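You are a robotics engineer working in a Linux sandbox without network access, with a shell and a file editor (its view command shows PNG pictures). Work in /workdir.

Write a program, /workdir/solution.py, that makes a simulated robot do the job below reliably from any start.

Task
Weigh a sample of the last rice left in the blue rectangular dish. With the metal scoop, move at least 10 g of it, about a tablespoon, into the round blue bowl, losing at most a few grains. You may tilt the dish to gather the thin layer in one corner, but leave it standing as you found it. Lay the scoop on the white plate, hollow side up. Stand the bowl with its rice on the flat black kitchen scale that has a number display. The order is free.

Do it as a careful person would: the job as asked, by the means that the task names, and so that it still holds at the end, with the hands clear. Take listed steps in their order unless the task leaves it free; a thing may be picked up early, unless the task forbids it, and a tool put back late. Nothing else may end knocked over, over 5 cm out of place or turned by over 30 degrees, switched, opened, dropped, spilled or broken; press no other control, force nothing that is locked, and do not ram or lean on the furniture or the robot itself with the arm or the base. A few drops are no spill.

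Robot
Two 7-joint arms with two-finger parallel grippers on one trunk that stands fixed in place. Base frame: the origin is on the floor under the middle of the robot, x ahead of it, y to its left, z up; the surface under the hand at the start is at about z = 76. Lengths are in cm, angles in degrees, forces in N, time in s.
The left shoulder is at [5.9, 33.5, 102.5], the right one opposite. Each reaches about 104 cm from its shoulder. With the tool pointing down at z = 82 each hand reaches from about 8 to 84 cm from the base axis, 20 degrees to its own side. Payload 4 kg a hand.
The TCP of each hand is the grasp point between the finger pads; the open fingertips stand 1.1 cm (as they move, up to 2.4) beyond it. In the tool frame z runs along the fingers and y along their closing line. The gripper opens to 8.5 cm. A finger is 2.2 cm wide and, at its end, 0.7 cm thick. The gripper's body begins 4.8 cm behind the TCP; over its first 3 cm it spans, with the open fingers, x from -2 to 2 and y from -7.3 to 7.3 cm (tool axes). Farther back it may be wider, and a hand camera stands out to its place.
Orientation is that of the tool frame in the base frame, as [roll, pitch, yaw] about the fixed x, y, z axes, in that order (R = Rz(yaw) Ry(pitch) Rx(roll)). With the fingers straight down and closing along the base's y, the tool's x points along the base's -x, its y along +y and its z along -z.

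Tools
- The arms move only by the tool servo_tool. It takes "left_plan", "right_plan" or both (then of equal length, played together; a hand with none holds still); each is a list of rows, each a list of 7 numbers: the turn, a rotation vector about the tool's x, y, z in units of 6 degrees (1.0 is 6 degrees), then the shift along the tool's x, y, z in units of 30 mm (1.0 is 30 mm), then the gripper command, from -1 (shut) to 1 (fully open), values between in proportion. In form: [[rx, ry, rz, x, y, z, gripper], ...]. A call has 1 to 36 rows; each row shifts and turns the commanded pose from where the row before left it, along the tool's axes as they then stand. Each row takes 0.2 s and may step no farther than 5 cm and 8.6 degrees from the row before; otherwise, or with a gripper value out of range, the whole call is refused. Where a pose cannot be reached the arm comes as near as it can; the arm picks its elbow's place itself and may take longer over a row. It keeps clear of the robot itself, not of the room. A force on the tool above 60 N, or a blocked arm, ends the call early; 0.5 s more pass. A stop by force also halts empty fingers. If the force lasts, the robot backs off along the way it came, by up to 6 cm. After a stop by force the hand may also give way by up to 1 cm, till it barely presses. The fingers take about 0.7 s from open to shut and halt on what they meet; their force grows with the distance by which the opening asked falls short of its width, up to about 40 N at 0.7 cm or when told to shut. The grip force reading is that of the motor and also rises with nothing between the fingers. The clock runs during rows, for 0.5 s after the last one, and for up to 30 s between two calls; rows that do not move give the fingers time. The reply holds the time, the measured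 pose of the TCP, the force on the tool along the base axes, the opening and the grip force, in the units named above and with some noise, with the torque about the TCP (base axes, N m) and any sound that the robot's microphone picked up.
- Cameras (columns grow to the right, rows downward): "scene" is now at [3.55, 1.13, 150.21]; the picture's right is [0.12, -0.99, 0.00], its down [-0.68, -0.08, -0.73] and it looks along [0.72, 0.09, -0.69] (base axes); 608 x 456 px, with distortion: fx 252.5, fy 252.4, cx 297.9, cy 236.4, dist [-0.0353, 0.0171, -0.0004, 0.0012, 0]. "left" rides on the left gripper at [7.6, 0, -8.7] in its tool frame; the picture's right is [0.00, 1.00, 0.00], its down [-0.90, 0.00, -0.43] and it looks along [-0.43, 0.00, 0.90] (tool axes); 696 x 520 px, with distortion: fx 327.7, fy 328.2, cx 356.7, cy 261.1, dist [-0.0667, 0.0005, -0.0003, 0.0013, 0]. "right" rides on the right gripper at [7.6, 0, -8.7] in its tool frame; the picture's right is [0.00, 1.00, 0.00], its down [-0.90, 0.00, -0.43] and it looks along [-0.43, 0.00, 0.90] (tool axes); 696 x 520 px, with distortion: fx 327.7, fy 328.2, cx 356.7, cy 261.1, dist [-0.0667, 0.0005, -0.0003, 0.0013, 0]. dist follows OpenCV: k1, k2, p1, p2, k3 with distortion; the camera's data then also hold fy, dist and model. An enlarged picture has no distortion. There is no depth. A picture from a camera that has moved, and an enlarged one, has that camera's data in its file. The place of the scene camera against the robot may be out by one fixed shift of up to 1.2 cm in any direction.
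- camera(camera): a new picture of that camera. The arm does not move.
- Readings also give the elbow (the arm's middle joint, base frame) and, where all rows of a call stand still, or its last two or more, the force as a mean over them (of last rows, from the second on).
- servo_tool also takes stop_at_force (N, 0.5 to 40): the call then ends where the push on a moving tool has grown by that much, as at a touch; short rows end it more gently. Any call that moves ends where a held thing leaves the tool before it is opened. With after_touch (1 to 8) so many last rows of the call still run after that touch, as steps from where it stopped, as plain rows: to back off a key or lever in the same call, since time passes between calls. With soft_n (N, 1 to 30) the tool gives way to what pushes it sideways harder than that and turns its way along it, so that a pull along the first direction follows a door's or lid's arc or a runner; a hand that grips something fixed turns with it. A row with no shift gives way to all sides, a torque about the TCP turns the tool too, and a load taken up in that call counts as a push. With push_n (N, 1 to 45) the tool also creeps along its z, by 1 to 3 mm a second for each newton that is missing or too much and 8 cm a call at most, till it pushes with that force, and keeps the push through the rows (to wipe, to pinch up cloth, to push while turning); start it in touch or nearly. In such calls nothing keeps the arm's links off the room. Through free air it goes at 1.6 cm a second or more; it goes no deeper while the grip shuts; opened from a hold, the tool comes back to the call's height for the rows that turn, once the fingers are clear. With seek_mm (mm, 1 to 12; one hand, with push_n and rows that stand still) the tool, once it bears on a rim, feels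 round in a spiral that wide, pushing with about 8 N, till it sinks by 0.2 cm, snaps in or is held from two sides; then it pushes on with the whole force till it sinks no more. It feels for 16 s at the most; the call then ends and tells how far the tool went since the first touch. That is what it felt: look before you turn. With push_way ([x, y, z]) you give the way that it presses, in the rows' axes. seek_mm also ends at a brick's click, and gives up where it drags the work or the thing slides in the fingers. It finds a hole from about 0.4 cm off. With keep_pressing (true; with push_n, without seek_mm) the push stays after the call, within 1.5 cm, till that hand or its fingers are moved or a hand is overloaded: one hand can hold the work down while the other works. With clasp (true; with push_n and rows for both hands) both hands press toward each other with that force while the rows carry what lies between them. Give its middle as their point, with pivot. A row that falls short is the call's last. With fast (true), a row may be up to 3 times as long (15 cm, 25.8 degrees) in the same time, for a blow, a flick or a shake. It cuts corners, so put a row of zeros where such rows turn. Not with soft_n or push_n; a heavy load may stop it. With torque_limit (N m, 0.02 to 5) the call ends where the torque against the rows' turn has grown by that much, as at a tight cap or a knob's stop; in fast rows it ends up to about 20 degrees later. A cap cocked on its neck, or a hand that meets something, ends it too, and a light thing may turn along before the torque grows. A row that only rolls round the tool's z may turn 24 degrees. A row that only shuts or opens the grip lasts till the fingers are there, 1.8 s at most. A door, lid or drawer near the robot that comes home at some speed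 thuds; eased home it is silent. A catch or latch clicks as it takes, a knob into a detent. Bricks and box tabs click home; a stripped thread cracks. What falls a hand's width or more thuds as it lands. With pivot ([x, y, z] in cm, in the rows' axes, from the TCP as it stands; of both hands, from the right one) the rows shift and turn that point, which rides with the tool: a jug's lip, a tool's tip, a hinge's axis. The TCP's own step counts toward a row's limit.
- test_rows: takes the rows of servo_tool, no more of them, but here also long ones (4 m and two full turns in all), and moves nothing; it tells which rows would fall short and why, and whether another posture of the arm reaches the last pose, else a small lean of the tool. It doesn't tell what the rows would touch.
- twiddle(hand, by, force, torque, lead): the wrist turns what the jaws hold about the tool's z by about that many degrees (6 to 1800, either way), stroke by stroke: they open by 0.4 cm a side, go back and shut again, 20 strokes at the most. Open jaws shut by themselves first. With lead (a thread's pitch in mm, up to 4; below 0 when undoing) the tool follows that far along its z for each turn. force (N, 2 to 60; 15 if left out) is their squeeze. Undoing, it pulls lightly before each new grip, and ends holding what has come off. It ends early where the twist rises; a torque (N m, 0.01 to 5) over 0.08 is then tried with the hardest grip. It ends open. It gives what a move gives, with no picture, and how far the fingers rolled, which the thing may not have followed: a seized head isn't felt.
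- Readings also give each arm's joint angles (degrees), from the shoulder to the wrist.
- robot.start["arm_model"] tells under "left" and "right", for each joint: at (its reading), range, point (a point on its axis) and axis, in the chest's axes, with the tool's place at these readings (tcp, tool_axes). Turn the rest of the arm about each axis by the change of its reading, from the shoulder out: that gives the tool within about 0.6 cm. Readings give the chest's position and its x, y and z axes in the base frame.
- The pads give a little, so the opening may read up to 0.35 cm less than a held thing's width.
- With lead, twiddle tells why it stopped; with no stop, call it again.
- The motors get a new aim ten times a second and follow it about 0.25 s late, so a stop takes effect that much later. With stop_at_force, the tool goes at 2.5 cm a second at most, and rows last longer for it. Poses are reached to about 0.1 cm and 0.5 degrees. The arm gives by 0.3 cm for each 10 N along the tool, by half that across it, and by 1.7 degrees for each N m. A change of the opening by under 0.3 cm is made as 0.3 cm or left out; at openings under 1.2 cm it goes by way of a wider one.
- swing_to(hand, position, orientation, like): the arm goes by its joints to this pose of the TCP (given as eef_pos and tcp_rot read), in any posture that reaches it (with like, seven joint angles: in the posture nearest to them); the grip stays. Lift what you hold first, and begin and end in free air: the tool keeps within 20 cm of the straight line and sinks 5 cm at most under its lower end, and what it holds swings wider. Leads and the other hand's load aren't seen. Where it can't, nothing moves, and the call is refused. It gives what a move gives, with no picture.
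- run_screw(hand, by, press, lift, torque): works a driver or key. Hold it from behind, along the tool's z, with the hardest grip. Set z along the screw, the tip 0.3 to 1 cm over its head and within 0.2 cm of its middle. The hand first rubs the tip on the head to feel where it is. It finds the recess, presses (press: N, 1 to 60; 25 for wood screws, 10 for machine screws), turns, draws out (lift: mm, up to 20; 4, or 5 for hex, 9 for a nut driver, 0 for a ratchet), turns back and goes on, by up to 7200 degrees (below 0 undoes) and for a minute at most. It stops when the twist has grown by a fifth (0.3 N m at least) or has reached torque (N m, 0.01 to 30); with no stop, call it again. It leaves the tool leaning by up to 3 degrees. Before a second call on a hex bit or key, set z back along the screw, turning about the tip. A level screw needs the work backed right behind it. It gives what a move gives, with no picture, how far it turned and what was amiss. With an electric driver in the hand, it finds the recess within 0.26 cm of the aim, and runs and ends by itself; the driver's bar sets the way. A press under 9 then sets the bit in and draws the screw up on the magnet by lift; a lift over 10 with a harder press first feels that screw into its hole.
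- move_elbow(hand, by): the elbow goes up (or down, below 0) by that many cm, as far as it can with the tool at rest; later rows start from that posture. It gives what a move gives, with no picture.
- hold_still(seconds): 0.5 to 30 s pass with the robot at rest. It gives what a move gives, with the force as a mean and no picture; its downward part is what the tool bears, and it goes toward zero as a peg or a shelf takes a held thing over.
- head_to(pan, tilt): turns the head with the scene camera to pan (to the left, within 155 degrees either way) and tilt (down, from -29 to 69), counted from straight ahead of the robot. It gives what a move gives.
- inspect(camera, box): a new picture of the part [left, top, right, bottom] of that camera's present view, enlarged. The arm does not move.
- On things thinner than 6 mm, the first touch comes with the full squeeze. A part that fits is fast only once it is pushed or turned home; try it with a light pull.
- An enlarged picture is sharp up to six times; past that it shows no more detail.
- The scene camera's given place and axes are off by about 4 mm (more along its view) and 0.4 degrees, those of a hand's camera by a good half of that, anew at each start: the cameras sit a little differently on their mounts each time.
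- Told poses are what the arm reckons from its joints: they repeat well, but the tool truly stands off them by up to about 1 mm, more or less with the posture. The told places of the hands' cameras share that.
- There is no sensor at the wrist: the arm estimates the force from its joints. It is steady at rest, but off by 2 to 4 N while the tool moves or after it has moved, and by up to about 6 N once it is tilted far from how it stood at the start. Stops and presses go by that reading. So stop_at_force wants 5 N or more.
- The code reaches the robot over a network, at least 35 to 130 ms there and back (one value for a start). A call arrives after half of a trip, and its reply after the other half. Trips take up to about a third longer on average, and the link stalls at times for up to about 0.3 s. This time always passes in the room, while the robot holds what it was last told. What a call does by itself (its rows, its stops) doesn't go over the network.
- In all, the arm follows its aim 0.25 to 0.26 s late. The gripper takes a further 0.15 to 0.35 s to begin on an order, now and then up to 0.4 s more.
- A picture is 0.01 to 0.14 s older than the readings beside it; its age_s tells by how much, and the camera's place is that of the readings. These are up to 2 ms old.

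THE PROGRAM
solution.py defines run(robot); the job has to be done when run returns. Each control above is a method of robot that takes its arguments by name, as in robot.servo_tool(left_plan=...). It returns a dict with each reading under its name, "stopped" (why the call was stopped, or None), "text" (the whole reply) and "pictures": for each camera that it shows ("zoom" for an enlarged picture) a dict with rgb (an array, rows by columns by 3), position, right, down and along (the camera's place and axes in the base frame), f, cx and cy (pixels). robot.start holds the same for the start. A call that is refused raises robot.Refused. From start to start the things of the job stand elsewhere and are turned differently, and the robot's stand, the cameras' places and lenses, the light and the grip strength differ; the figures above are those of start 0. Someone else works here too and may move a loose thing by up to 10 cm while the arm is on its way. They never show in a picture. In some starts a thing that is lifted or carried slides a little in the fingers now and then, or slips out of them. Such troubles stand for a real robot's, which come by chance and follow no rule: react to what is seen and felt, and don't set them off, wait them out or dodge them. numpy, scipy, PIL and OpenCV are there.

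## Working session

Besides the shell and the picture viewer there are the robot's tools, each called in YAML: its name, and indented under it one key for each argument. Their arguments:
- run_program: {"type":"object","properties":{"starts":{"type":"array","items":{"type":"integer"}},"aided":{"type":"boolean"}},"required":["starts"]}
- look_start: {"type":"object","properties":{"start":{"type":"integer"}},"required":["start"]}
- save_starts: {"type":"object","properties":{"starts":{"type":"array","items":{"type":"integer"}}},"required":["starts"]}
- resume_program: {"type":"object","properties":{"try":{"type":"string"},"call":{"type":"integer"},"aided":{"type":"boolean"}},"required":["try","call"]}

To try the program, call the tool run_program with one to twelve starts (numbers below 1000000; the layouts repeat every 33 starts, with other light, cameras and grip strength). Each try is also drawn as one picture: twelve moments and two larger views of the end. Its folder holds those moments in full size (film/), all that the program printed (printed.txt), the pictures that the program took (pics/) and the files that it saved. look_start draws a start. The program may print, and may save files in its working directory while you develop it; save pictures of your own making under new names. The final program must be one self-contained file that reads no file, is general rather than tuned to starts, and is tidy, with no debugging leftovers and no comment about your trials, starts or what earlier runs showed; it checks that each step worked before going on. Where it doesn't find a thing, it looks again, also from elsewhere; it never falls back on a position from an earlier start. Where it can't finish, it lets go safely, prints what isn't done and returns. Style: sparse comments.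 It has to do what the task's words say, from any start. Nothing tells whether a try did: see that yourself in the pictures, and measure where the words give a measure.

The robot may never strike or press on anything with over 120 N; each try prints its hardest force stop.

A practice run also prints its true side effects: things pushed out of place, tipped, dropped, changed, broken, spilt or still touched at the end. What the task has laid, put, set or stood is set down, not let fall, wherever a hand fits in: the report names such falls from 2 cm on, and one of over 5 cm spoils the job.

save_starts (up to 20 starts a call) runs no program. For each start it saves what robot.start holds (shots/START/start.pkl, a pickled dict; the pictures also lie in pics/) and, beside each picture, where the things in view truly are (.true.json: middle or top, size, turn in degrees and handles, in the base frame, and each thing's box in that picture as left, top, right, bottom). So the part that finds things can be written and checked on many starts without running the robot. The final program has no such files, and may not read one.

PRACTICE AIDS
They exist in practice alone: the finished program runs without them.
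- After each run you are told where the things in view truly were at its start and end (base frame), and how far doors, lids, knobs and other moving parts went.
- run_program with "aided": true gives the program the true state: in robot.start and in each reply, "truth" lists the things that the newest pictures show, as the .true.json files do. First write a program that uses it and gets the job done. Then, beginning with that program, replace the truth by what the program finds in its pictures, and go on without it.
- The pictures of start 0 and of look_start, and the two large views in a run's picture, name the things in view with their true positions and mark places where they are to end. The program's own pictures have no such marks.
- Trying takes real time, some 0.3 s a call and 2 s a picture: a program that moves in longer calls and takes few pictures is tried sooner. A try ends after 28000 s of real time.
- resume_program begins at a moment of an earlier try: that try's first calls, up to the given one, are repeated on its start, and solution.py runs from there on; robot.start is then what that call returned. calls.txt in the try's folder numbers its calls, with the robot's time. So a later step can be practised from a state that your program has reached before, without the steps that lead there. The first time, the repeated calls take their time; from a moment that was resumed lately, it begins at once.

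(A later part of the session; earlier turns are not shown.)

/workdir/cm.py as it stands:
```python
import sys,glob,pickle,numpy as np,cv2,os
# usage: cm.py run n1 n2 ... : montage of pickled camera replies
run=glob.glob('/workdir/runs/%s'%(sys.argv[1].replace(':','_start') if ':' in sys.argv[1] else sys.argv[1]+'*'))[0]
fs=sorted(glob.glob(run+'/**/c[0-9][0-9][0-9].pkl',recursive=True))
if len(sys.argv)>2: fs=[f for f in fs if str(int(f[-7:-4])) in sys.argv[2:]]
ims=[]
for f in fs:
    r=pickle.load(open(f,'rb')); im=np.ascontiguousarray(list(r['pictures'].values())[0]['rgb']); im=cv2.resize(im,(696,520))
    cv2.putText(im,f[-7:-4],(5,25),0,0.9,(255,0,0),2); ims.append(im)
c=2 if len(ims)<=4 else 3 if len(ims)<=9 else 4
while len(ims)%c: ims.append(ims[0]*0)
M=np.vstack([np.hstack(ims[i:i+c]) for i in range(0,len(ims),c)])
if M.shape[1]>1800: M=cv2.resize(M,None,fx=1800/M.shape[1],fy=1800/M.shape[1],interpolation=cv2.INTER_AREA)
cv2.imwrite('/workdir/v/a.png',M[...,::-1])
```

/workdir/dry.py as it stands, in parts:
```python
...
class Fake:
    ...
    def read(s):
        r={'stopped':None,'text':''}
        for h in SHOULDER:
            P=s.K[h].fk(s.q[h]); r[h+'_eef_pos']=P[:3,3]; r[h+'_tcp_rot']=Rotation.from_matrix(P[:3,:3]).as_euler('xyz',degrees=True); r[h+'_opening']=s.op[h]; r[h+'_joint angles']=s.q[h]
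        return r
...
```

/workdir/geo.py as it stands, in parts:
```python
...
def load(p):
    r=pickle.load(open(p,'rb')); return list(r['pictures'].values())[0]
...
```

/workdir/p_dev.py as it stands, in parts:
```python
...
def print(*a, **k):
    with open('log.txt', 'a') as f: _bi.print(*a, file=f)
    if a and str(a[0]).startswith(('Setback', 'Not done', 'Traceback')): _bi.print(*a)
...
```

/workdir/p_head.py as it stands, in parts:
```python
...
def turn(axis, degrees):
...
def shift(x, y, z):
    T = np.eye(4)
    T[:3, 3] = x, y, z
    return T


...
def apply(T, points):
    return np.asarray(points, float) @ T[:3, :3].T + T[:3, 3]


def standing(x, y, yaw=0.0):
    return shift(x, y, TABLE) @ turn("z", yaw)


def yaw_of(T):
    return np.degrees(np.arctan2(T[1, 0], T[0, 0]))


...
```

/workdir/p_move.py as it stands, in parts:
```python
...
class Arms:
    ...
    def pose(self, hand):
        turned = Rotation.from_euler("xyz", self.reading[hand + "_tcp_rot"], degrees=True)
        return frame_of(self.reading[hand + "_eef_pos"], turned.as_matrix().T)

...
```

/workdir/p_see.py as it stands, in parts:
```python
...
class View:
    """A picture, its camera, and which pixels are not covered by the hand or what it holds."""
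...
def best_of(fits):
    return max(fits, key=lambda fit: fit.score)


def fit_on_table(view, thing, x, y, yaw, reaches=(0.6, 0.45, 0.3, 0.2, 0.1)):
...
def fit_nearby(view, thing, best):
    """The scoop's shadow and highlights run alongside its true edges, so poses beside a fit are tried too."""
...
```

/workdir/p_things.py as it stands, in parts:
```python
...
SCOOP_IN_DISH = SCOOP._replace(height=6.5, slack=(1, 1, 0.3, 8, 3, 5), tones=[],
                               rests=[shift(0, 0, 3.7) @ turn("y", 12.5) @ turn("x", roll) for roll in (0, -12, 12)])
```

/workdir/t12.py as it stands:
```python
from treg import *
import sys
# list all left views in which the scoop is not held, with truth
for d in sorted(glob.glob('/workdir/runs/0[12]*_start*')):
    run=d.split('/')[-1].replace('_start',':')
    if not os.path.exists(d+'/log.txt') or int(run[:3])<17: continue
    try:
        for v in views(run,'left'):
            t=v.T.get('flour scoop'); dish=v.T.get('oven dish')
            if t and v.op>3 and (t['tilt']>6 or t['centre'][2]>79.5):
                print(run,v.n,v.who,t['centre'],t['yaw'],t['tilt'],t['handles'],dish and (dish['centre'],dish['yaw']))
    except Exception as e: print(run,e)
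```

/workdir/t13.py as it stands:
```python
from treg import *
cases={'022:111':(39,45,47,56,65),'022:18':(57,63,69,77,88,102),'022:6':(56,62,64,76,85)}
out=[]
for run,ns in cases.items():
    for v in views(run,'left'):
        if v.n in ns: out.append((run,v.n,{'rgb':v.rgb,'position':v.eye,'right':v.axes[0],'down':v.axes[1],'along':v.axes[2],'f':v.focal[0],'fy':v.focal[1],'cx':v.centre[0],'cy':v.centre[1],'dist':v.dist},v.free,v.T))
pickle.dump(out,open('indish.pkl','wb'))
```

run_program:
  starts: [111,122,18,6,88,130]
  aided: true

```text
start 111: the program ran to its end; ended at 219 s after 129 calls; force stops 0; side effects: none; picture: runs/023_start111/film.png
truly, at the start (base frame, cm): flour scoop middle [60.0, 32.0, 78.1], turned -180.0 degrees; oven dish middle [59.0, 12.0, 79.0], turned 90.0 degrees; cereal bowl middle [54.7, -14.5, 79.4], turned -139.0 degrees; side plate middle [57.1, 51.8, 77.0], turned 97.0 degrees; kitchen scale pan top [66.6, -36.0, 77.8], turned -90.0 degrees; sandwich press switch middle [70.7, -13.0, 78.8], turned to -7.0 degrees (shut -7.0, open 7.0); kitchen scale middle [64.8, -36.0, 76.9], turned -90.0 degrees; kitchen scale tare button middle [56.2, -41.5, 77.9], slid to -0.0 (shut 0.0, open 0.2); sandwich press plate middle [82.1, -2.0, 85.3], turned to -0.0 degrees (shut 0.0, open 100.0); slow cooker heat dial middle [76.1, 46.0, 81.2], turned to 210.0 degrees (shut 210.0, open 0.0); sandwich press middle [84.4, -2.0, 79.4], turned -90.0 degrees; slow cooker lid middle [89.1, 46.0, 96.5], turned -90.0 degrees; rice tub middle [84.8, -36.0, 82.0], turned -90.0 degrees
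truly, at the end (base frame, cm): flour scoop middle [54.9, 53.1, 78.9], turned 161.0 degrees; oven dish middle [58.9, 11.3, 79.0], turned 91.0 degrees; cereal bowl middle [66.7, -35.9, 81.2], turned -141.0 degrees; side plate middle [57.2, 51.8, 77.0], turned 97.0 degrees; kitchen scale pan top [66.6, -36.0, 77.8], turned -90.0 degrees; kitchen scale tare button middle [56.2, -41.5, 77.9], slid to -0.0 (shut 0.0, open 0.2); kitchen scale middle [64.8, -36.0, 76.9], turned -90.0 degrees; rice tub middle [84.8, -36.0, 82.0], turned -90.0 degrees; slow cooker heat dial middle [76.1, 46.0, 81.2], turned to 210.0 degrees (shut 210.0, open 0.0); sandwich press switch middle [70.7, -13.0, 78.8], turned to -7.0 degrees (shut -7.0, open 7.0); induction plate heat dial middle [66.6, 86.1, 79.7], turned to 210.0 degrees (shut 210.0, open 0.0); slow cooker lid middle [89.1, 46.0, 96.5], turned -90.0 degrees
truly, parts that move: sandwich press switch turns from -7 (shut) to 7 (open) degrees: -7 at the start, -7 to -7 on the way, -7 at the end; kitchen scale tare button slides from 0 (shut) to 2 (open) mm: -0 at the start, -0 to -0 on the way, -0 at the end; sandwich press plate turns from 0 (shut) to 100 (open) degrees: -0 at the start, -0 to -0 on the way, -0 at the end; slow cooker heat dial turns from 210 (shut) to 0 (open) degrees: 210 at the start, 210 to 210 on the way, 210 at the end; induction plate heat dial turns from 210 (shut) to 0 (open) degrees: 210 at the start, 210 to 210 on the way, 210 at the end
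Setback: a move was stopped (stopped in row 4 (left hand): the held thing left the tool; the commanded pose is now the measured one).
Setback: dropped on purpose.

start 122: the program ran to its end; ended at 247 s after 132 calls; force stops 0; side effects: none; picture: runs/023_start122/film.png
truly, at the start (base frame, cm): flour scoop middle [60.0, 22.0, 78.1], turned -180.0 degrees; oven dish middle [59.0, 2.0, 79.0], turned 90.0 degrees; cereal bowl middle [53.9, -23.3, 79.4], turned 1.0 degrees; side plate middle [65.1, 53.3, 77.0], turned -1.0 degrees; kitchen scale pan top [66.6, -46.0, 77.8], turned -90.0 degrees; slow cooker heat dial middle [76.1, 36.0, 81.2], turned to 210.0 degrees (shut 210.0, open 0.0); sandwich press switch middle [70.7, -23.0, 78.8], turned to -7.0 degrees (shut -7.0, open 7.0); kitchen scale tare button middle [56.2, -51.5, 77.9], slid to -0.0 (shut 0.0, open 0.2); kitchen scale middle [64.8, -46.0, 76.9], turned -90.0 degrees; slow cooker lid middle [89.1, 36.0, 96.5], turned -90.0 degrees; sandwich press plate middle [82.1, -12.0, 85.3], turned to -0.0 degrees (shut 0.0, open 100.0); slow cooker middle [89.1, 36.0, 85.0], turned -90.0 degrees
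truly, at the end (base frame, cm): flour scoop middle [62.4, 54.5, 78.8], turned 169.0 degrees; oven dish middle [58.9, 1.5, 79.0], turned 90.0 degrees; cereal bowl middle [66.8, -46.1, 81.2], turned 6.0 degrees; side plate middle [65.0, 53.4, 77.0], turned -2.0 degrees; kitchen scale pan top [66.6, -46.0, 77.8], turned -90.0 degrees; kitchen scale tare button middle [56.2, -51.5, 77.9], slid to -0.0 (shut 0.0, open 0.2); kitchen scale middle [64.8, -46.0, 76.9], turned -90.0 degrees; induction plate heat dial middle [66.6, 76.1, 79.7], turned to 210.0 degrees (shut 210.0, open 0.0); rice tub middle [84.8, -46.0, 82.0], turned -90.0 degrees; sandwich press switch middle [70.7, -23.0, 78.8], turned to -7.0 degrees (shut -7.0, open 7.0); slow cooker heat dial middle [76.1, 36.0, 81.2], turned to 210.0 degrees (shut 210.0, open 0.0)
truly, parts that move: slow cooker heat dial turns from 210 (shut) to 0 (open) degrees: 210 at the start, 210 to 210 on the way, 210 at the end; sandwich press switch turns from -7 (shut) to 7 (open) degrees: -7 at the start, -7 to -7 on the way, -7 at the end; kitchen scale tare button slides from 0 (shut) to 2 (open) mm: -0 at the start, -0 to -0 on the way, -0 at the end; sandwich press plate turns from 0 (shut) to 100 (open) degrees: -0 at the start, -0 to -0 on the way, -0 at the end; induction plate heat dial turns from 210 (shut) to 0 (open) degrees: 210 at the start, 210 to 210 on the way, 210 at the end
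Setback: a move was stopped (stopped in row 4 (left hand): the held thing left the tool; the commanded pose is now the measured one).
Setback: dropped on purpose.

start 18: the program ran to its end; ended at 306 s after 131 calls; force stops 0; side effects: flour scoop was let fall 3 cm into its place; picture: runs/023_start18/film.png
truly, at the start (base frame, cm): flour scoop middle [62.0, 33.5, 78.1], turned -13.0 degrees; oven dish middle [59.0, 12.0, 79.0], turned 90.0 degrees; cereal bowl middle [55.7, -14.2, 79.4], turned 17.0 degrees; side plate middle [58.1, 54.9, 77.0], turned 60.0 degrees; kitchen scale pan top [66.6, -36.0, 77.8], turned -90.0 degrees; sandwich press switch middle [70.7, -13.0, 78.8], turned to -7.0 degrees (shut -7.0, open 7.0); slow cooker heat dial middle [76.1, 46.0, 81.2], turned to 210.0 degrees (shut 210.0, open 0.0); kitchen scale middle [64.8, -36.0, 76.9], turned -90.0 degrees; sandwich press plate middle [82.1, -2.0, 85.3], turned to -0.0 degrees (shut 0.0, open 100.0); kitchen scale tare button middle [56.2, -41.5, 77.9], slid to -0.0 (shut 0.0, open 0.2); slow cooker lid middle [89.1, 46.0, 96.5], turned -90.0 degrees; sandwich press middle [84.4, -2.0, 79.4], turned -90.0 degrees; slow cooker middle [89.1, 46.0, 85.0], turned -90.0 degrees; rice tub middle [84.8, -36.0, 82.0], turned -90.0 degrees
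truly, at the end (base frame, cm): flour scoop middle [58.4, 15.1, 81.2], turned 88.0 degrees; oven dish middle [59.0, 12.0, 79.0], turned 90.0 degrees; cereal bowl middle [55.7, -14.2, 79.4], turned 17.0 degrees; side plate middle [58.1, 54.9, 77.0], turned 60.0 degrees; kitchen scale pan top [66.6, -36.0, 77.8], turned -90.0 degrees; sandwich press plate middle [82.1, -2.0, 85.3], turned to -0.0 degrees (shut 0.0, open 100.0); sandwich press switch middle [70.7, -13.0, 78.8], turned to -7.0 degrees (shut -7.0, open 7.0); sandwich press middle [84.4, -2.0, 79.4], turned -90.0 degrees; kitchen scale tare button middle [56.2, -41.5, 77.9], slid to -0.0 (shut 0.0, open 0.2); kitchen scale middle [64.8, -36.0, 76.9], turned -90.0 degrees; sandwich press cord middle [101.5, 11.5, 81.3]; rice tub middle [84.8, -36.0, 82.0], turned -90.0 degrees
truly, parts that move: sandwich press switch turns from -7 (shut) to 7 (open) degrees: -7 at the start, -7 to -7 on the way, -7 at the end; slow cooker heat dial turns from 210 (shut) to 0 (open) degrees: 210 at the start, 210 to 210 on the way, 210 at the end; sandwich press plate turns from 0 (shut) to 100 (open) degrees: -0 at the start, -0 to -0 on the way, -0 at the end; kitchen scale tare button slides from 0 (shut) to 2 (open) mm: -0 at the start, -0 to -0 on the way, -0 at the end
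Setback: a move was stopped (stopped in row 4 (left hand): the held thing left the tool; the commanded pose is now the measured one).
Setback: a move was stopped (stopped in row 4 (left hand): the held thing left the tool; the commanded pose is now the measured one).
Setback: dropped on purpose.
Setback: a pose was out of reach.
Setback: a pose was out of reach.
Not done: moving 10 g of rice into the bowl.
Setback: a pose was out of reach.
Setback: a pose was out of reach.
Traceback (most recent call last):
  File "solution.py", line 1380, in run
    try: (globals().get('_experiment') or _run)(p)
         ~~~~~~~~~~~~~~~~~~~~~~~~~~~~~~~~~~~~~~^^^
  File "solution.py", line 1314, in run
    if not job.attempt(job.lay_scoop):
           ~~~~~~~~~~~^^^^^^^^^^^^^^^
  File "solution.py", line 1296, in attempt
    step()
    ~~~~^^
  File "solution.py", line 1001, in lay_scoop
    self.hold_scoop_firmly()
    ~~~~~~~~~~~~~~~~~~~~~~^^
  File "solution.py", line 1151, in hold_scoop_firmly
    self.take_scoop()
    ~~~~~~~~~~~~~~~^^
  File "solution.py", line 858, in take_scoop
    self.turn_scoop_round()
    ~~~~~~~~~~~~~~~~~~~~~^^
  File "solution.py", line 925, in turn_scoop_round
    self.slide_scoop_clear()
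    ~~~~~~~~~~~~~~~~~~~~~~^^
  File "solution.py", line 951, in slide_scoop_clear
    tool = self.approach_scoop(self.pressing_pose, 9)
  File "solution.py", line 827, in approach_scoop
    arms.play({"left": arms.route("left", [shift(0.5, 0, 14) @ tool, shift(0, 0, height) @ tool], by_joints=True),
    ~~~~~~~~~^^^^^^^^^^^^^^^^^^^^^^^^^^^^^^^^^^^^^^^^^^^^^^^^^^^^^^^^^^^^^^^^^^^^^^^^^^^^^^^^^^^^^^^^^^^^^^^^^^^^^
  File "solution.py", line 544, in play
    self.reading = self.robot.servo_tool(**{k: v[first:first + 36] for k, v in plans.items()}, **options)
                   ~~~~~~~~~~~~~~~~~~~~~^^^^^^^^^^^^^^^^^^^^^^^^^^^^^^^^^^^^^^^^^^^^^^^^^^^^^^^^^^^^^^^^^
  File "solution.py", line 1346, in call
    if r.get('clock', 0) > globals().get('_LIMIT', 330) and name == 'servo_tool': raise RuntimeError('dev time limit')
                                                                                  ^^^^^^^^^^^^^^^^^^^^^^^^^^^^^^^^^^^^
RuntimeError: dev time limit

start 6: the program ran to its end; ended at 204 s after 115 calls; force stops 0; side effects: none; picture: runs/023_start6/film.png
truly, at the start (base frame, cm): flour scoop middle [60.0, 27.0, 78.1], turned -180.0 degrees; oven dish middle [59.0, 7.0, 79.0], turned 90.0 degrees; cereal bowl middle [60.9, -23.0, 79.4], turned 84.0 degrees; side plate middle [64.5, 45.2, 77.0], turned -5.0 degrees; kitchen scale pan top [66.6, -41.0, 77.8], turned -90.0 degrees; sandwich press switch middle [70.7, -18.0, 78.8], turned to -7.0 degrees (shut -7.0, open 7.0); kitchen scale middle [64.8, -41.0, 76.9], turned -90.0 degrees; kitchen scale tare button middle [56.2, -46.5, 77.9], slid to -0.0 (shut 0.0, open 0.2); slow cooker heat dial middle [76.1, 41.0, 81.2], turned to 210.0 degrees (shut 210.0, open 0.0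); sandwich press plate middle [82.1, -7.0, 85.3], turned to -0.0 degrees (shut 0.0, open 100.0); sandwich press middle [84.4, -7.0, 79.4], turned -90.0 degrees; slow cooker lid middle [89.1, 41.0, 96.5], turned -90.0 degrees
truly, at the end (base frame, cm): flour scoop middle [62.6, 46.4, 79.0], turned 172.0 degrees; oven dish middle [58.9, 5.8, 79.0], turned 91.0 degrees; cereal bowl middle [66.5, -41.0, 81.2], turned 86.0 degrees; side plate middle [64.5, 45.1, 77.0], turned -4.0 degrees; kitchen scale pan top [66.6, -41.0, 77.8], turned -90.0 degrees; kitchen scale tare button middle [56.2, -46.5, 77.9], slid to -0.0 (shut 0.0, open 0.2); kitchen scale middle [64.8, -41.0, 76.9], turned -90.0 degrees; slow cooker heat dial middle [76.1, 41.0, 81.2], turned to 210.0 degrees (shut 210.0, open 0.0); slow cooker lid middle [89.1, 41.0, 96.5], turned -90.0 degrees; rice tub middle [84.8, -41.0, 82.0], turned -90.0 degrees; sandwich press switch middle [70.7, -18.0, 78.8], turned to -7.0 degrees (shut -7.0, open 7.0)
truly, parts that move: sandwich press switch turns from -7 (shut) to 7 (open) degrees: -7 at the start, -7 to -7 on the way, -7 at the end; kitchen scale tare button slides from 0 (shut) to 2 (open) mm: -0 at the start, -0 to -0 on the way, -0 at the end; slow cooker heat dial turns from 210 (shut) to 0 (open) degrees: 210 at the start, 210 to 210 on the way, 210 at the end; sandwich press plate turns from 0 (shut) to 100 (open) degrees: -0 at the start, -0 to -0 on the way, -0 at the end; induction plate heat dial turns from 210 (shut) to 0 (open) degrees: 210 at the start, 210 to 210 on the way, 210 at the end
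Setback: dropped on purpose.

start 88: the program ran to its end; ended at 208 s after 115 calls; force stops 0; side effects: none; picture: runs/023_start88/film.png
truly, at the start (base frame, cm): flour scoop middle [60.0, 32.0, 78.1], turned -180.0 degrees; oven dish middle [59.0, 12.0, 79.0], turned 90.0 degrees; cereal bowl middle [60.7, -12.9, 79.4], turned 14.0 degrees; side plate middle [63.8, 57.9, 77.0], turned 167.0 degrees; kitchen scale pan top [66.6, -36.0, 77.8], turned -90.0 degrees; kitchen scale middle [64.8, -36.0, 76.9], turned -90.0 degrees; kitchen scale tare button middle [56.2, -41.5, 77.9], slid to -0.0 (shut 0.0, open 0.2); sandwich press plate middle [82.1, -2.0, 85.3], turned to -0.0 degrees (shut 0.0, open 100.0); sandwich press middle [84.4, -2.0, 79.4], turned -90.0 degrees; slow cooker heat dial middle [76.1, 46.0, 81.2], turned to 210.0 degrees (shut 210.0, open 0.0); rice tub middle [84.8, -36.0, 82.0], turned -90.0 degrees
truly, at the end (base frame, cm): flour scoop middle [61.3, 58.3, 78.9], turned -176.0 degrees; oven dish middle [59.0, 11.9, 79.0], turned 90.0 degrees; cereal bowl middle [66.8, -36.1, 81.2], turned 13.0 degrees; side plate middle [63.8, 57.9, 77.0], turned 167.0 degrees; kitchen scale pan top [66.6, -36.0, 77.8], turned -90.0 degrees; kitchen scale tare button middle [56.2, -41.5, 77.9], slid to -0.0 (shut 0.0, open 0.2); kitchen scale middle [64.8, -36.0, 76.9], turned -90.0 degrees; rice tub middle [84.8, -36.0, 82.0], turned -90.0 degrees; slow cooker heat dial middle [76.1, 46.0, 81.2], turned to 210.0 degrees (shut 210.0, open 0.0); induction plate heat dial middle [66.6, 86.1, 79.7], turned to 210.0 degrees (shut 210.0, open 0.0); slow cooker lid middle [89.1, 46.0, 96.5], turned -90.0 degrees; sandwich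 press switch middle [70.7, -13.0, 78.8], turned to -7.0 degrees (shut -7.0, open 7.0)
truly, parts that move: kitchen scale tare button slides from 0 (shut) to 2 (open) mm: -0 at the start, -0 to -0 on the way, -0 at the end; sandwich press plate turns from 0 (shut) to 100 (open) degrees: -0 at the start, -0 to -0 on the way, -0 at the end; slow cooker heat dial turns from 210 (shut) to 0 (open) degrees: 210 at the start, 210 to 210 on the way, 210 at the end; sandwich press switch turns from -7 (shut) to 7 (open) degrees: -7 at the start, -7 to -7 on the way, -7 at the end; induction plate heat dial turns from 210 (shut) to 0 (open) degrees: 210 at the start, 210 to 210 on the way, 210 at the end
Setback: dropped on purpose.

start 130: the program ran to its end; ended at 245 s after 134 calls; force stops 0; side effects: none; picture: runs/023_start130/film.png
truly, at the start (base frame, cm): flour scoop middle [61.3, 36.1, 78.1], turned 57.0 degrees; oven dish middle [59.0, 7.0, 79.0], turned 90.0 degrees; cereal bowl middle [53.6, -16.3, 79.4], turned -168.0 degrees; side plate middle [57.8, 59.8, 77.0], turned -1.0 degrees; kitchen scale pan top [66.6, -41.0, 77.8], turned -90.0 degrees; sandwich press switch middle [70.7, -18.0, 78.8], turned to -7.0 degrees (shut -7.0, open 7.0); kitchen scale middle [64.8, -41.0, 76.9], turned -90.0 degrees; sandwich press plate middle [82.1, -7.0, 85.3], turned to -0.0 degrees (shut 0.0, open 100.0); kitchen scale tare button middle [56.2, -46.5, 77.9], slid to -0.0 (shut 0.0, open 0.2); slow cooker heat dial middle [76.1, 41.0, 81.2], turned to 210.0 degrees (shut 210.0, open 0.0); sandwich press middle [84.4, -7.0, 79.4], turned -90.0 degrees; slow cooker lid middle [89.1, 41.0, 96.5], turned -90.0 degrees; rice tub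 middle [84.8, -41.0, 82.0], turned -90.0 degrees
truly, at the end (base frame, cm): flour scoop middle [55.2, 60.2, 78.9], turned -180.0 degrees; oven dish middle [59.0, 7.0, 79.0], turned 90.0 degrees; cereal bowl middle [67.1, -41.1, 81.2], turned -170.0 degrees; side plate middle [57.8, 59.8, 77.0], turned -1.0 degrees; kitchen scale pan top [66.6, -41.0, 77.8], turned -90.0 degrees; kitchen scale tare button middle [56.2, -46.5, 77.9], slid to -0.0 (shut 0.0, open 0.2); kitchen scale middle [64.8, -41.0, 76.9], turned -90.0 degrees; induction plate heat dial middle [66.6, 81.1, 79.7], turned to 210.0 degrees (shut 210.0, open 0.0); rice tub middle [84.8, -41.0, 82.0], turned -90.0 degrees; sandwich press switch middle [70.7, -18.0, 78.8], turned to -7.0 degrees (shut -7.0, open 7.0)
truly, parts that move: sandwich press switch turns from -7 (shut) to 7 (open) degrees: -7 at the start, -7 to -7 on the way, -7 at the end; sandwich press plate turns from 0 (shut) to 100 (open) degrees: -0 at the start, -0 to -0 on the way, -0 at the end; kitchen scale tare button slides from 0 (shut) to 2 (open) mm: -0 at the start, -0 to -0 on the way, -0 at the end; slow cooker heat dial turns from 210 (shut) to 0 (open) degrees: 210 at the start, 210 to 210 on the way, 210 at the end; induction plate heat dial turns from 210 (shut) to 0 (open) degrees: 210 at the start, 210 to 210 on the way, 210 at the end
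Setback: a move was stopped (stopped in row 1 (left hand): the held thing left the tool; the commanded pose is now the measured one).
Setback: a move was stopped (stopped in row 4 (left hand): the held thing left the tool; the commanded pose is now the measured one).
Setback: dropped on purpose.
```

```bash
cd /workdir; for s in 111 122 18 130; do echo == $s; grep -n "EXPERIMENT\|Setback" runs/023_start$s/log.txt | cut -c1-100; grep -B6 "^#.*left the tool" runs/023_start$s/log.txt | grep -v "TEXT\|grain" | sed "s/array//g; s/  */ /g" | cut -c1-150; done
```

```text
== 111
24:EXPERIMENT slide (np.float64(-2.0167694805547285), np.float64(-5.689925255202915), 0)
75:Setback: a move was stopped (stopped in row 4 (left hand): the held thing left the tool; the comm
113:EXPERIMENT reseat
158:EXPERIMENT drop
162:Setback: dropped on purpose.
#31 t=62.6 reseat/set_fingers left rows=1 [57.7, 18.63, 83.84] F [0.2, 0.2, -0.3] op 3.4 0.2 [-35, 56, -47, 97, -8, 33, 108] 
#32 t=63.8 left rows=3 [58.29, 19.25, 82.73] F [-0.1, 0.4, -2.6] op 3.4 0.1 [-29, 56, -40, 89, -9, 43, 98] 
#33 t=64.9 shut_on_handle/set_fingers left rows=1 [58.34, 19.27, 82.74] F [0.0, 0.9, -2.2] op 2.0 20.2 [-29, 56, -40, 89, -9, 43, 98] 
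#34 look_past_scoop {'camera': 'left'}
 held 0.85 [-0.22 0.28 0.18] [-8.8 -0.4 1.2] lip [58.91 3.92 76.92] ('err', ([0.15, 0.15, 0.26]), ([0.22, 0.19, 0.32]), [58.7, 14.2, 81.1])
#35 t=66.5 left rows=5 [58.56, 19.28, 91.99] F [0.6, -0.2, -2.7] op 0.0 16.4 [-30, 47, -42, 85, -10, 53, 93] stopped in row 4 (left hand): the held th
== 122
24:EXPERIMENT slide (np.float64(-2.2099990852342017), np.float64(-5.135122156091198), 0)
53:Setback: a move was stopped (stopped in row 4 (left hand): the held thing left the tool; the comm
126:EXPERIMENT reseat
171:EXPERIMENT drop
175:Setback: dropped on purpose.
#19 t=45.3 approach_scoop right rows=13 [47.77, -43.49, 110.32] F [-0.5, 1.1, -0.2] op 8.51 0.0 [-30, 21, 6, 78, -32, 94, 152] 
#20 approach_scoop {'camera': 'left'}
 find scoop 0.87 seen 0.76 [54.44 21.71] -0 ('err', ([ 0.24, -0.39]), 180.0, 0)
 spot scoop True [52.28 21.28]
#21 t=49.1 left rows=4 [50.31, 21.77, 78.67] F [-0.8, 0.3, 1.8] op 4.96 0.1 [27, 40, 20, 103, -21, 39, 4] 
#22 t=51.0 shut_on_handle/set_fingers left rows=1 [50.3, 21.77, 78.69] F [-1.2, 0.1, 1.9] op 1.7 22.4 [27, 40, 20, 103, -21, 39, 4] 
#23 t=52.5 left rows=4 [50.58, 21.73, 87.58] F [-0.7, 1.3, 0.3] op 0.0 15.2 [29, 32, 23, 99, -15, 52, 0] stopped in row 4 (left hand): the held thing 
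== 18
36:EXPERIMENT slide (np.float64(6.292136146785737), 0, 0)
65:Setback: a move was stopped (stopped in row 4 (left hand): the held thing left the tool; the comm
90:Setback: a move was stopped (stopped in row 4 (left hand): the held thing left the tool; the comm
143:EXPERIMENT reseat
188:EXPERIMENT drop
192:Setback: dropped on purpose.
231:Setback: a pose was out of reach.
239:Setback: a pose was out of reach.
248:Setback: a pose was out of reach.
256:Setback: a pose was out of reach.
#25 t=51.9 approach_scoop right rows=31 [50.22, -34.83, 110.38] F [0.5, 0.9, -1.1] op 8.52 0.0 [-20, 18, 5, 83, -33, 86, 142] 
#26 approach_scoop {'camera': 'left'}
 find scoop 0.89 seen 0.74 [61.2 32.96] 153 ('err', ([-0.3 , 0.26]), -26.0, 0)
 spot scoop True [63.45 32.22]
#27 t=55.7 left rows=4 [64.99, 31.13, 78.73] F [-0.7, -1.5, 0.1] op 4.88 0.1 [25, 60, 49, 74, -46, 66, -125] 
#28 t=57.6 shut_on_handle/set_fingers left rows=1 [64.99, 31.06, 78.76] F [-1.1, -1.1, -0.7] op 1.76 21.8 [25, 60, 49, 74, -46, 66, -125] 
#29 t=59.0 left rows=4 [65.27, 31.15, 87.66] F [0.7, -0.8, 0.5] op 0.0 11.5 [25, 54, 52, 68, -41, 75, -128] stopped in row 4 (left hand): the held thi
--
#37 t=90.9 approach_scoop right rows=31 [50.25, -34.79, 110.32] F [-0.2, 1.3, -1.3] op 8.52 0.0 [-34, 18, -14, 82, -27, 83, 138] 
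#38 approach_scoop {'camera': 'left'}
 find scoop 0.90 seen 0.74 [61.76 32.39] 154 ('err', ([-0.64, -0.41]), -25.0, 21)
 spot scoop True [63.98 31.82]
#39 t=95.5 left rows=4 [65.8, 31.44, 78.76] F [0.5, -1.2, -0.3] op 4.96 0.1 [18, 57, 36, 71, -34, 61, -133] 
#40 t=97.1 shut_on_handle/set_fingers left rows=1 [65.79, 31.44, 78.76] F [0.7, -1.2, 0.1] op 1.76 21.9 [18, 57, 36, 71, -34, 61, -133] 
#41 t=98.4 left rows=4 [66.14, 31.45, 87.87] F [-0.7, -1.6, -0.1] op 0.0 17.1 [19, 51, 38, 65, -30, 72, -136] stopped in row 4 (left hand): the held t
== 130
24:EXPERIMENT slide (0, -1, 0)
41:Setback: a move was stopped (stopped in row 1 (left hand): the held thing left the tool; the comm
83:Setback: a move was stopped (stopped in row 4 (left hand): the held thing left the tool; the comm
122:EXPERIMENT reseat
167:EXPERIMENT drop
171:Setback: dropped on purpose.
#13 approach_scoop {'camera': 'left'}
 find scoop 0.89 seen 0.76 [61.35 35.2 ] -124 ('err', ([-0.15, -0.1 ]), 56.0, 0)
 spot scoop True [62.31 37.41]
#14 t=28.8 left rows=4 [63.74, 38.76, 78.76] F [0.1, 1.0, 0.3] op 4.89 0.1 [-2, 51, 6, 75, -6, 53, 134] 
#15 t=30.3 shut_on_handle/set_fingers left rows=1 [63.74, 38.72, 78.78] F [-0.2, 1.0, 0.4] op 1.71 41.5 [-2, 51, 6, 75, -6, 53, 134] 
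#16 t=31.7 left rows=4 [64.01, 38.73, 87.77] F [0.2, 0.5, -0.2] op 1.77 0.1 [-2, 45, 6, 70, -4, 64, 132] 
#17 t=32.4 left rows=1 [62.93, 38.75, 87.75] F [0.3, 0.7, -0.8] op 0.0 33.6 [-2, 43, 5, 73, -4, 63, 133] stopped in row 1 (left hand): the held thing 
--
 spot scoop True [58.63 39.05]
#38 t=78.0 left rows=4 [56.61, 41.27, 78.49] F [-0.5, 1.8, 0.9] op 4.89 0.1 [-66, 63, -43, 114, -75, 14, 159] 
#39 t=79.4 shut_on_handle/set_fingers left rows=1 [56.6, 41.26, 78.49] F [-0.7, 1.6, 0.9] op 2.01 41.8 [-66, 63, -43, 114, -75, 14, 159] 
#40 look_past_scoop {'camera': 'left'}
 held 0.88 [ 0.13 0.09 -0.11] [1.3 0.4 0.5] lip [69.2 30.71 75.83] ('err', ([ 0.15, -0.1 , -0.15]), ([ 0.21, 0.03, -0.08]), [60.7, 38.2, 78.1])
#41 t=81.3 left rows=5 [56.83, 41.25, 88.55] F [-1.7, 1.7, 1.5] op 0.0 24.0 [-62, 44, -37, 114, -65, 27, 135] stopped in row 4 (left hand): the held t
```

```bash
cd /workdir && sed -n 188,262p runs/023_start18/log.txt | grep -v "TEXT\|grain\|right rows" | sed "s/array//g; s/  */ /g; s/'err', //" | cut -c1-170
```

```text
EXPERIMENT drop
#96 t=220.7 left rows=4 [58.48, 19.06, 86.34] F [-0.7, 0.6, 0.2] op 1.88 21.8 [-27, 53, -35, 85, -19, 52, 105] 
#97 t=221.9 _dg/set_fingers left rows=1 [58.47, 19.07, 86.37] F [-0.5, -0.1, 1.0] op 3.0 0.1 [-27, 53, -35, 85, -19, 52, 105] 
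#98 t=223.1 left rows=2 [58.53, 19.02, 92.42] F [0.3, 0.1, 0.2] op 0.0 17.5 [-27, 47, -35, 83, -20, 59, 102] 
Setback: dropped on purpose.
#99 t=223.9 regroup/set_fingers left rows=1 [58.49, 19.05, 92.44] F [0.1, -0.2, 0.0] op 0.0 17.5 [-27, 48, -35, 83, -20, 59, 102] 
#100 t=225.5 regroup/set_fingers left rows=1 [58.49, 19.05, 92.43] F [0.2, -0.1, -0.1] op 4.88 0.1 [-27, 48, -35, 83, -20, 59, 102] 
#101 t=226.5 left rows=2 [58.47, 18.99, 100.05] F [0.7, 0.3, -0.9] op 4.88 0.1 [-27, 42, -36, 77, -21, 68, 96] 
#102 t=229.3 swing_to left [-23.7, 16.2, -10.8, 79.7, -9.7, 74.1, 97.4]
#103 t=231.2 swing_to right [-20.1, 23.9, -11.2, 66.8, -6.0, 83.5, 122.3]
#104 t=233.4 left rows=4 [51.62, 24.98, 109.8] F [0.8, -0.7, 0.3] op 4.88 0.1 [-10, 12, -15, 86, -8, 69, 78] 
#105 view_from_above {'camera': 'left'}
 find scoop 0.39 seen 0.93 [49.13 6.77] 104 (([-9.27, -8.33]), 88.0, 22)
 find scoop 0.65 seen 1.00 [56.06 11.61] -94 (([-2.34, -3.49]), 88.0, 22)
 find scoop 0.59 seen 0.58 [69.03 9.91] -80 (([10.63, -5.19]), 88.0, 22)
 find scoop 0.40 seen 0.90 [49.49 8.03] 107 (([-8.91, -7.07]), 88.0, 22)
 find scoop 0.00 seen 1.00 [44.14 17.85] 89 (([-14.26, 2.75]), 88.0, 22)
 find scoop 0.42 seen 0.98 [49.42 8.35] 104 (([-8.98, -6.75]), 88.0, 22)
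 find scoop 0.58 seen 0.78 [60.82 6.08] 93 (([ 2.42, -9.02]), 88.0, 22)
 spot scoop False 
#106 t=240.2 left rows=3 [53.15, 38.91, 110.04] F [0.6, -0.6, 1.1] op 4.88 0.0 [-22, 18, -10, 76, -8, 79, 94] 
#107 view_from_above {'camera': 'left'}
 find scoop 0.34 seen 1.00 [89.4 65.49] 54 (([31. , 50.39]), 88.0, 22)
 find scoop 0.65 seen 0.43 [58.45 15.22] -93 (([0.05, 0.12]), 88.0, 22)
 find scoop 0.40 seen 0.37 [62.28 12.22] 121 (([ 3.88, -2.88]), 88.0, 22)
 find scoop 0.54 seen 0.32 [57.52 11.3 ] 128 (([-0.88, -3.8 ]), 88.0, 22)
 find scoop 0.45 seen 0.38 [52.23 13.04] 65 (([-6.17, -2.06]), 88.0, 22)
 find scoop 0.56 seen 0.28 [53.94 11.93] 98 (([-4.46, -3.17]), 88.0, 22)
 find scoop 0.59 seen 0.36 [54.44 13.79] 77 (([-3.96, -1.31]), 88.0, 22)
 spot scoop False 
#108 t=246.7 left rows=6 [47.78, 12.87, 109.38] F [1.0, -1.4, 1.0] op 4.88 0.0 [-2, 6, -22, 97, -12, 55, 68] 
#109 view_from_above {'camera': 'left'}
 find scoop 0.69 seen 0.40 [69.79 -5.79] -84 (([ 11.39, -20.89]), 88.0, 22)
 find scoop 0.72 seen 1.00 [56.66 15.18] -88 (([-1.74, 0.08]), 88.0, 22)
 find scoop 0.41 seen 0.45 [67.35 17.34] -85 (([8.95, 2.24]), 88.0, 22)
 find scoop 0.62 seen 0.53 [64.11 17.97] -90 (([5.71, 2.87]), 88.0, 22)
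 find scoop 0.70 seen 0.72 [56.95 20.96] 8 (([-1.45, 5.86]), 88.0, 22)
 find scoop 0.57 seen 1.00 [51.34 4.85] -93 (([ -7.06, -10.25]), 88.0, 22)
 find scoop 0.68 seen 1.00 [52.7 11.33] 84 (([-5.7 , -3.77]), 88.0, 22)
 spot scoop True [69.1 -3.6]
#110 t=254.9 approach_scoop left rows=9 [66.88, -4.57, 94.28] F [0.3, 0.4, -0.3] op 0.0 17.8 [31, 71, -11, 2, 10, 103, 48] 
Setback: a pose was out of reach.
#111 t=256.4 regroup/set_fingers left rows=1 [66.88, -4.58, 94.23] F [1.1, 0.1, -0.6] op 4.88 0.1 [31, 71, -11, 2, 10, 103, 48] 
#112 t=257.7 left rows=2 [63.08, -2.17, 99.93] F [1.3, 0.1, 0.3] op 4.88 0.1 [28, 54, -13, 28, 10, 94, 45] 
#113 t=261.3 swing_to left [-24.0, 16.2, -11.3, 79.7, -9.6, 74.1, 97.2]
#114 t=263.3 swing_to right [-20.6, 23.8, -12.0, 67.0, -5.6, 83.3, 122.1]
#115 t=266.8 approach_scoop left rows=13 [67.61, -2.24, 94.04] F [0.5, 0.7, -0.4] op 0.0 17.6 [29, 71, -6, 2, 6, 104, 50] 
Setback: a pose was out of reach.
#116 t=268.3 regroup/set_fingers left rows=1 [67.63, -2.2, 94.12] F [2.0, 0.2, -0.4] op 4.92 0.0 [29, 71, -6, 2, 6, 104, 50] 
#117 t=270.4 left rows=2 [63.8, 0.11, 99.85] F [-0.2, 0.3, -0.1] op 4.88 0.2 [27, 54, -7, 28, 6, 95, 48] 
#118 t=273.6 swing_to left [-23.9, 16.3, -10.8, 79.6, -9.8, 74.3, 97.5]
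#119 t=275.6 swing_to right [-19.7, 23.8, -10.5, 66.9, -6.3, 83.5, 122.8]
Not done: moving 10 g of rice into the bowl.
#120 t=280.1 approach_scoop left rows=13 [67.52, -2.38, 93.95] F [0.7, 0.3, -1.7] op 0.0 17.2 [29, 71, -4, 1, 4, 105, 50] 
Setback: a pose was out of reach.
#121 t=281.7 regroup/set_fingers left rows=1 [67.48, -2.39, 94.0] F [0.8, 0.8, -0.2] op 4.84 0.1 [29, 71, -4, 1, 4, 105, 50] 
#122 t=283.8 left rows=2 [63.61, -0.1, 99.97] F [0.9, -0.1, -1.2] op 4.84 0.1 [28, 54, -5, 27, 4, 95, 49] 
#123 t=287.1 swing_to left [-22.5, 16.2, -8.8, 79.6, -10.5, 74.4, 98.0]
#124 t=289.0 swing_to right [-20.1, 23.5, -11.3, 67.3, -5.8, 83.0, 122.2]
#125 t=293.6 approach_scoop left rows=13 [67.4, -2.34, 93.91] F [0.9, -0.9, -1.5] op 0.0 18.2 [29, 71, -6, 1, 6, 105, 50] 
Setback: a pose was out of reach.
#126 t=295.0 regroup/set_fingers left rows=1 [67.41, -2.34, 93.91] F [0.8, -0.7, -1.1] op 4.96 0.0 [29, 71, -6, 1, 6, 105, 50] 
#127 t=296.4 left rows=2 [63.56, 0.01, 99.92] F [0.5, 0.2, -2.1] op 4.96 0.0 [28, 54, -6, 28, 5, 95, 48] 
#128 t=299.8 swing_to left [-23.2, 16.1, -9.7, 79.9, -10.4, 74.1, 98.0]
#129 t=301.7 swing_to right [-20.7, 23.9, -12.1, 66.9, -5.6, 83.4, 121.9]
Traceback (most recent call last):
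 File "solution.py", line 1380, in run
```

```bash
cd /workdir && python3 t12.py 2>/dev/null | grep '^023' | awk '{split($6,a,"]"); if (a[1]>80) print $1,$2}' | tr '\n' ';' ; python3 cm.py 023:18 105 109; cp v/a.png v/b.png
```

```text
023:111 42;023:111 44;023:111 89;023:111 91;023:122 92;023:122 94;023:130 94;023:130 96;023:18 105;023:18 107;023:18 109;023:6 75;023:6 77;023:88 75;023:88 77;
```

View /workdir/v/b.png

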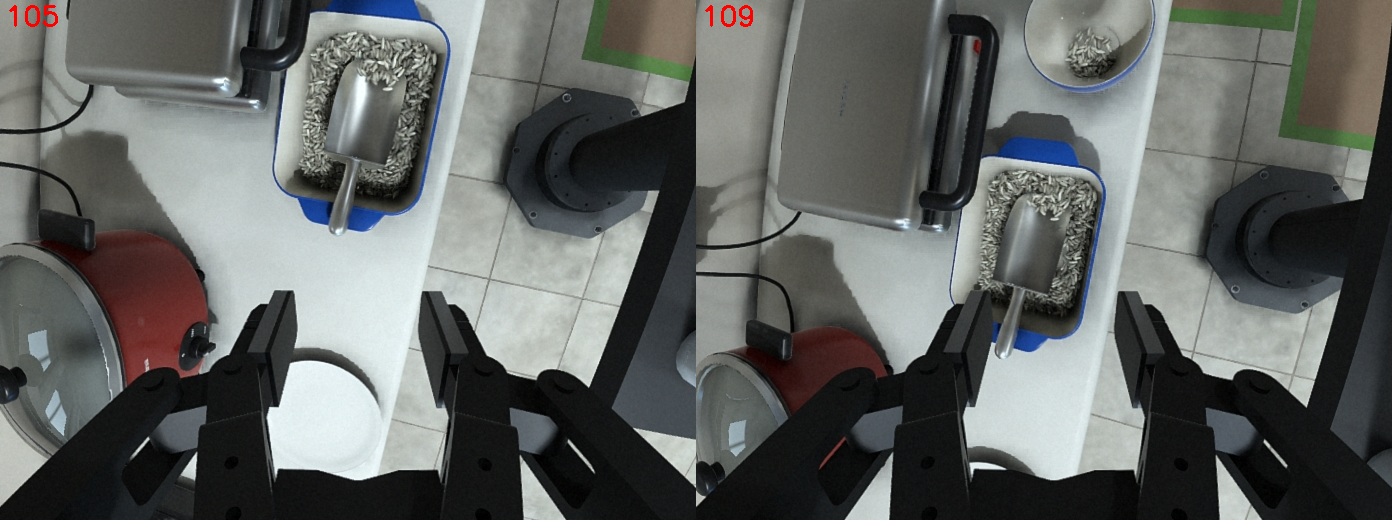

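```bash
cd /workdir && sed -i "s/^cases=.*/cases={'022:111':(39,45,56,65),'022:18':(57,63,69,77,88,102),'022:6':(56,62,64,76,85),'023:111':(42,44,89,91),'023:122':(92,94),'023:130':(94,96),'023:18':(105,107,109),'023:6':(75,77),'023:88':(75,77)}/" t13.py && python3 t13.py && cat > t15.py <<'E'
from treg import *
from multiprocessing import Pool
exec(open('p_move.py').read()); exec(open('p_job.py').read())
data=pickle.load(open('indish.pkl','rb'))
def dense(v,F,xs,ys,yaws,reaches,top):
    rough=SCOOP_IN_DISH._replace(rests=SCOOP_IN_DISH.rests[:1])
    places=[F@shift(x,y,0)@turn('z',a) for x in xs for y in ys for a in yaws]
    fits=sorted((fit_on_table(v,rough,*T[:2,3],yaw_of(T),reaches) for T in places),key=lambda f:-f.score)
    best=best_of(fit_on_table(v,SCOOP_IN_DISH,*f.pose[:2,3],yaw_of(f.pose)) for f in fits[:top])
    return fit_nearby(v,SCOOP_IN_DISH,best)
def one(a):
    run,n,p,free,T=a
    v=View(p); v.free=free.copy(); t=T['flour scoop']; c=np.array(t['centre']); d=T['oven dish']
    F=standing(*d['centre'][:2],d['yaw']-180)@shift(0.3,0.25,0)
    out='%s %d %s'%(run,n,apply(inv(F),c)[:2])
    for args in (((-8,-6),np.arange(-6,6.1,1.2),range(-21,22,7),(0.7,0.4),6),((-7.5,-6),np.arange(-6,6.1,1.5),range(-20,21,10),(0.9,0.6,0.3),6),((-6.5,),np.arange(-6,6.1,1),range(-20,21,8),(0.9,0.6,0.3),6)):
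        t0=time.process_time(); f=dense(v,F,*args); e=apply(f.pose,(2.25,0,2.1))-c
        out+=' | %.2f %s %.1fs%s'%(f.score,e,time.process_time()-t0,'*' if norm(e)>1 else '')
    return out
print('\n'.join(Pool(4).map(one,data)))
E
OMP_NUM_THREADS=1 python3 t15.py; nproc
```

```text
022:111 39 [-4.4 -0.5] | 0.86 [ 0.2 -0.4 -0. ] 1.1s | 0.92 [ 0.  -0.1 -0. ] 1.1s | 0.92 [ 0.2 -0.1 -0. ] 1.0s
022:111 45 [-4.5  4.4] | 0.74 [ 0.6  0.9 -0.1] 1.3s* | 0.85 [ 0.3 -0.1 -0. ] 1.2s | 0.85 [ 0.2 -0.1 -0. ] 1.1s
022:111 56 [-4.3  3.8] | 0.73 [-0.2 -0.7  0.1] 1.1s | 0.84 [ 0.1  0.2 -0. ] 1.1s | 0.84 [-0.   0.1 -0.1] 1.1s
022:111 65 [-4.3  3.8] | 0.82 [ 0.2 -0.2  0.2] 1.3s | 0.84 [0.3 0.3 0.1] 1.2s | 0.82 [0.  0.1 0. ] 1.2s
022:18 57 [-4.4 -0.8] | 0.87 [-0.1 -0.6 -0. ] 1.1s | 0.87 [-0.2 -0.6 -0. ] 1.1s | 0.88 [-0.2 -0.6 -0. ] 1.1s
022:18 63 [-4.3  4.2] | 0.87 [-0.5 -0.4  0.1] 1.3s | 0.88 [-0.4 -0.5  0. ] 1.2s | 0.88 [-0.5 -0.4  0.1] 1.1s
022:18 69 [-4.3  4.2] | 0.91 [-0.5 -0.4  0. ] 1.1s | 0.90 [-0.5 -0.5 -0. ] 1.1s | 0.90 [-0.5 -0.4 -0. ] 1.1s
022:18 77 [-4.2  4.1] | 0.88 [-0.4 -0.2  0. ] 1.5s | 0.88 [-0.4 -0.2  0. ] 1.3s | 0.88 [-0.4 -0.2 -0. ] 1.4s
022:18 88 [-4.2  4. ] | 0.90 [-0.1 -0.4  0. ] 1.3s | 0.92 [-0.  -0.3 -0. ] 1.0s | 0.92 [ 0.  -0.5  0.1] 0.9s
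022:18 102 [-3.1  4.5] | 0.80 [ 0.  -0.4  0.2] 1.2s | 0.82 [-0.2 -0.4  0.2] 1.1s | 0.79 [-0.  -0.4  0.2] 1.1s
022:6 56 [-3.4 -0.5] | 0.92 [-0.1 -0.4  0. ] 1.3s | 0.92 [-0.  -0.4  0.1] 1.0s | 0.92 [-0.  -0.4 -0. ] 0.9s
022:6 62 [-2.   0.5] | 0.69 [0.6 2.8 0. ] 1.3s* | 0.69 [0.7 2.8 0. ] 1.1s* | 0.72 [0.6 2.4 0.1] 1.1s*
022:6 64 [-2.   0.5] | 0.87 [-0.2 -0.   0.2] 1.4s | 0.87 [-0.2 -0.   0.2] 1.2s | 0.87 [-0.2 -0.   0.2] 1.1s
022:6 76 [-1.7  4.5] | 0.64 [-7.6  1.9  0.3] 1.3s* | 0.63 [-6.9  1.5  0.3] 1.1s* | 0.64 [-9.3  1.9  0.3] 1.1s*
022:6 85 [-1.2  4.2] | 0.65 [-6.2  2.3  0.3] 1.1s* | 0.64 [-1.6  0.4  0.5] 1.0s* | 0.60 [-9.9  2.2  0.3] 1.0s*
023:111 42 [-4.2 -0.3] | 0.81 [0.  1.  0.1] 1.3s | 0.89 [ 0.   0.  -0.1] 1.1s | 0.89 [ 0.1  0.  -0.1] 1.1s
023:111 44 [-4.2 -0.3] | 0.92 [0.  0.1 0.1] 1.4s | 0.92 [0.  0.1 0.1] 1.2s | 0.92 [-0.   0.1 -0. ] 1.2s
023:111 89 [-3.4 -0.7] | 0.90 [-0.2 -0.   0.1] 1.1s | 0.90 [-0.2 -0.   0.1] 1.1s | 0.90 [-0.2 -0.   0. ] 1.0s
023:111 91 [-3.4 -0.7] | 0.92 [-0.   0.1  0.1] 1.4s | 0.92 [-0.   0.1  0.1] 1.2s | 0.92 [-0.   0.1  0.1] 1.1s
023:122 92 [-3.8 -0.9] | 0.92 [ 0.1 -0.4 -0.1] 1.1s | 0.92 [ 0.1 -0.4 -0.1] 1.1s | 0.92 [ 0.1 -0.4 -0.1] 1.0s
023:122 94 [-3.8 -0.9] | 0.88 [-0.2 -0.3 -0. ] 1.4s | 0.88 [-0.1 -0.4 -0.1] 1.3s | 0.88 [-0.1 -0.3 -0. ] 1.1s
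023:130 94 [-4. -1.] | 0.89 [ 0.  -0.1 -0.1] 1.2s | 0.88 [-0.  -0.  -0.1] 1.0s | 0.89 [-0.  -0.  -0.1] 1.1s
023:130 96 [-4. -1.] | 0.93 [-0.1 -0.1 -0.1] 1.3s | 0.93 [-0.1 -0.1 -0.1] 1.3s | 0.93 [-0.1 -0.1 -0.1] 1.1s
023:18 105 [-3.4 -0.9] | 0.95 [-0.2 -0.5 -0. ] 1.3s | 0.95 [-0.3 -0.5  0. ] 1.0s | 0.95 [-0.3 -0.5  0. ] 1.1s
023:18 107 [-3.4 -0.9] | 0.65 [-0.5 -0.3  0.1] 1.2s | 0.65 [-0.5 -0.3  0.1] 1.1s | 0.65 [-0.6 -0.3  0.1] 1.0s
023:18 109 [-3.4 -0.9] | 0.89 [-0.1 -0.3 -0.2] 1.2s | 0.89 [-0.2 -0.3 -0.1] 1.2s | 0.89 [-0.2 -0.2 -0.1] 1.1s
023:6 75 [-3.5 -0.6] | 0.90 [ 0.1 -0.4 -0. ] 1.2s | 0.90 [ 0.1 -0.4 -0. ] 1.1s | 0.90 [ 0.  -0.3 -0. ] 1.0s
023:6 77 [-3.5 -0.6] | 0.91 [-0.2 -0.   0.4] 1.3s | 0.91 [-0.2 -0.   0.3] 1.3s | 0.91 [-0.2 -0.   0.4] 1.1s
023:88 75 [-4.2 -0.9] | 0.80 [-0.3  1.2  0.1] 1.2s* | 0.85 [-0.2 -0.  -0.1] 1.1s | 0.86 [-0.2  0.  -0.2] 1.0s
023:88 77 [-4.2 -0.9] | 0.94 [-0.3 -0.1 -0.2] 1.3s | 0.86 [-0.3  0.8 -0. ] 1.3s | 0.94 [-0.3 -0.1 -0.2] 1.0s
2
```

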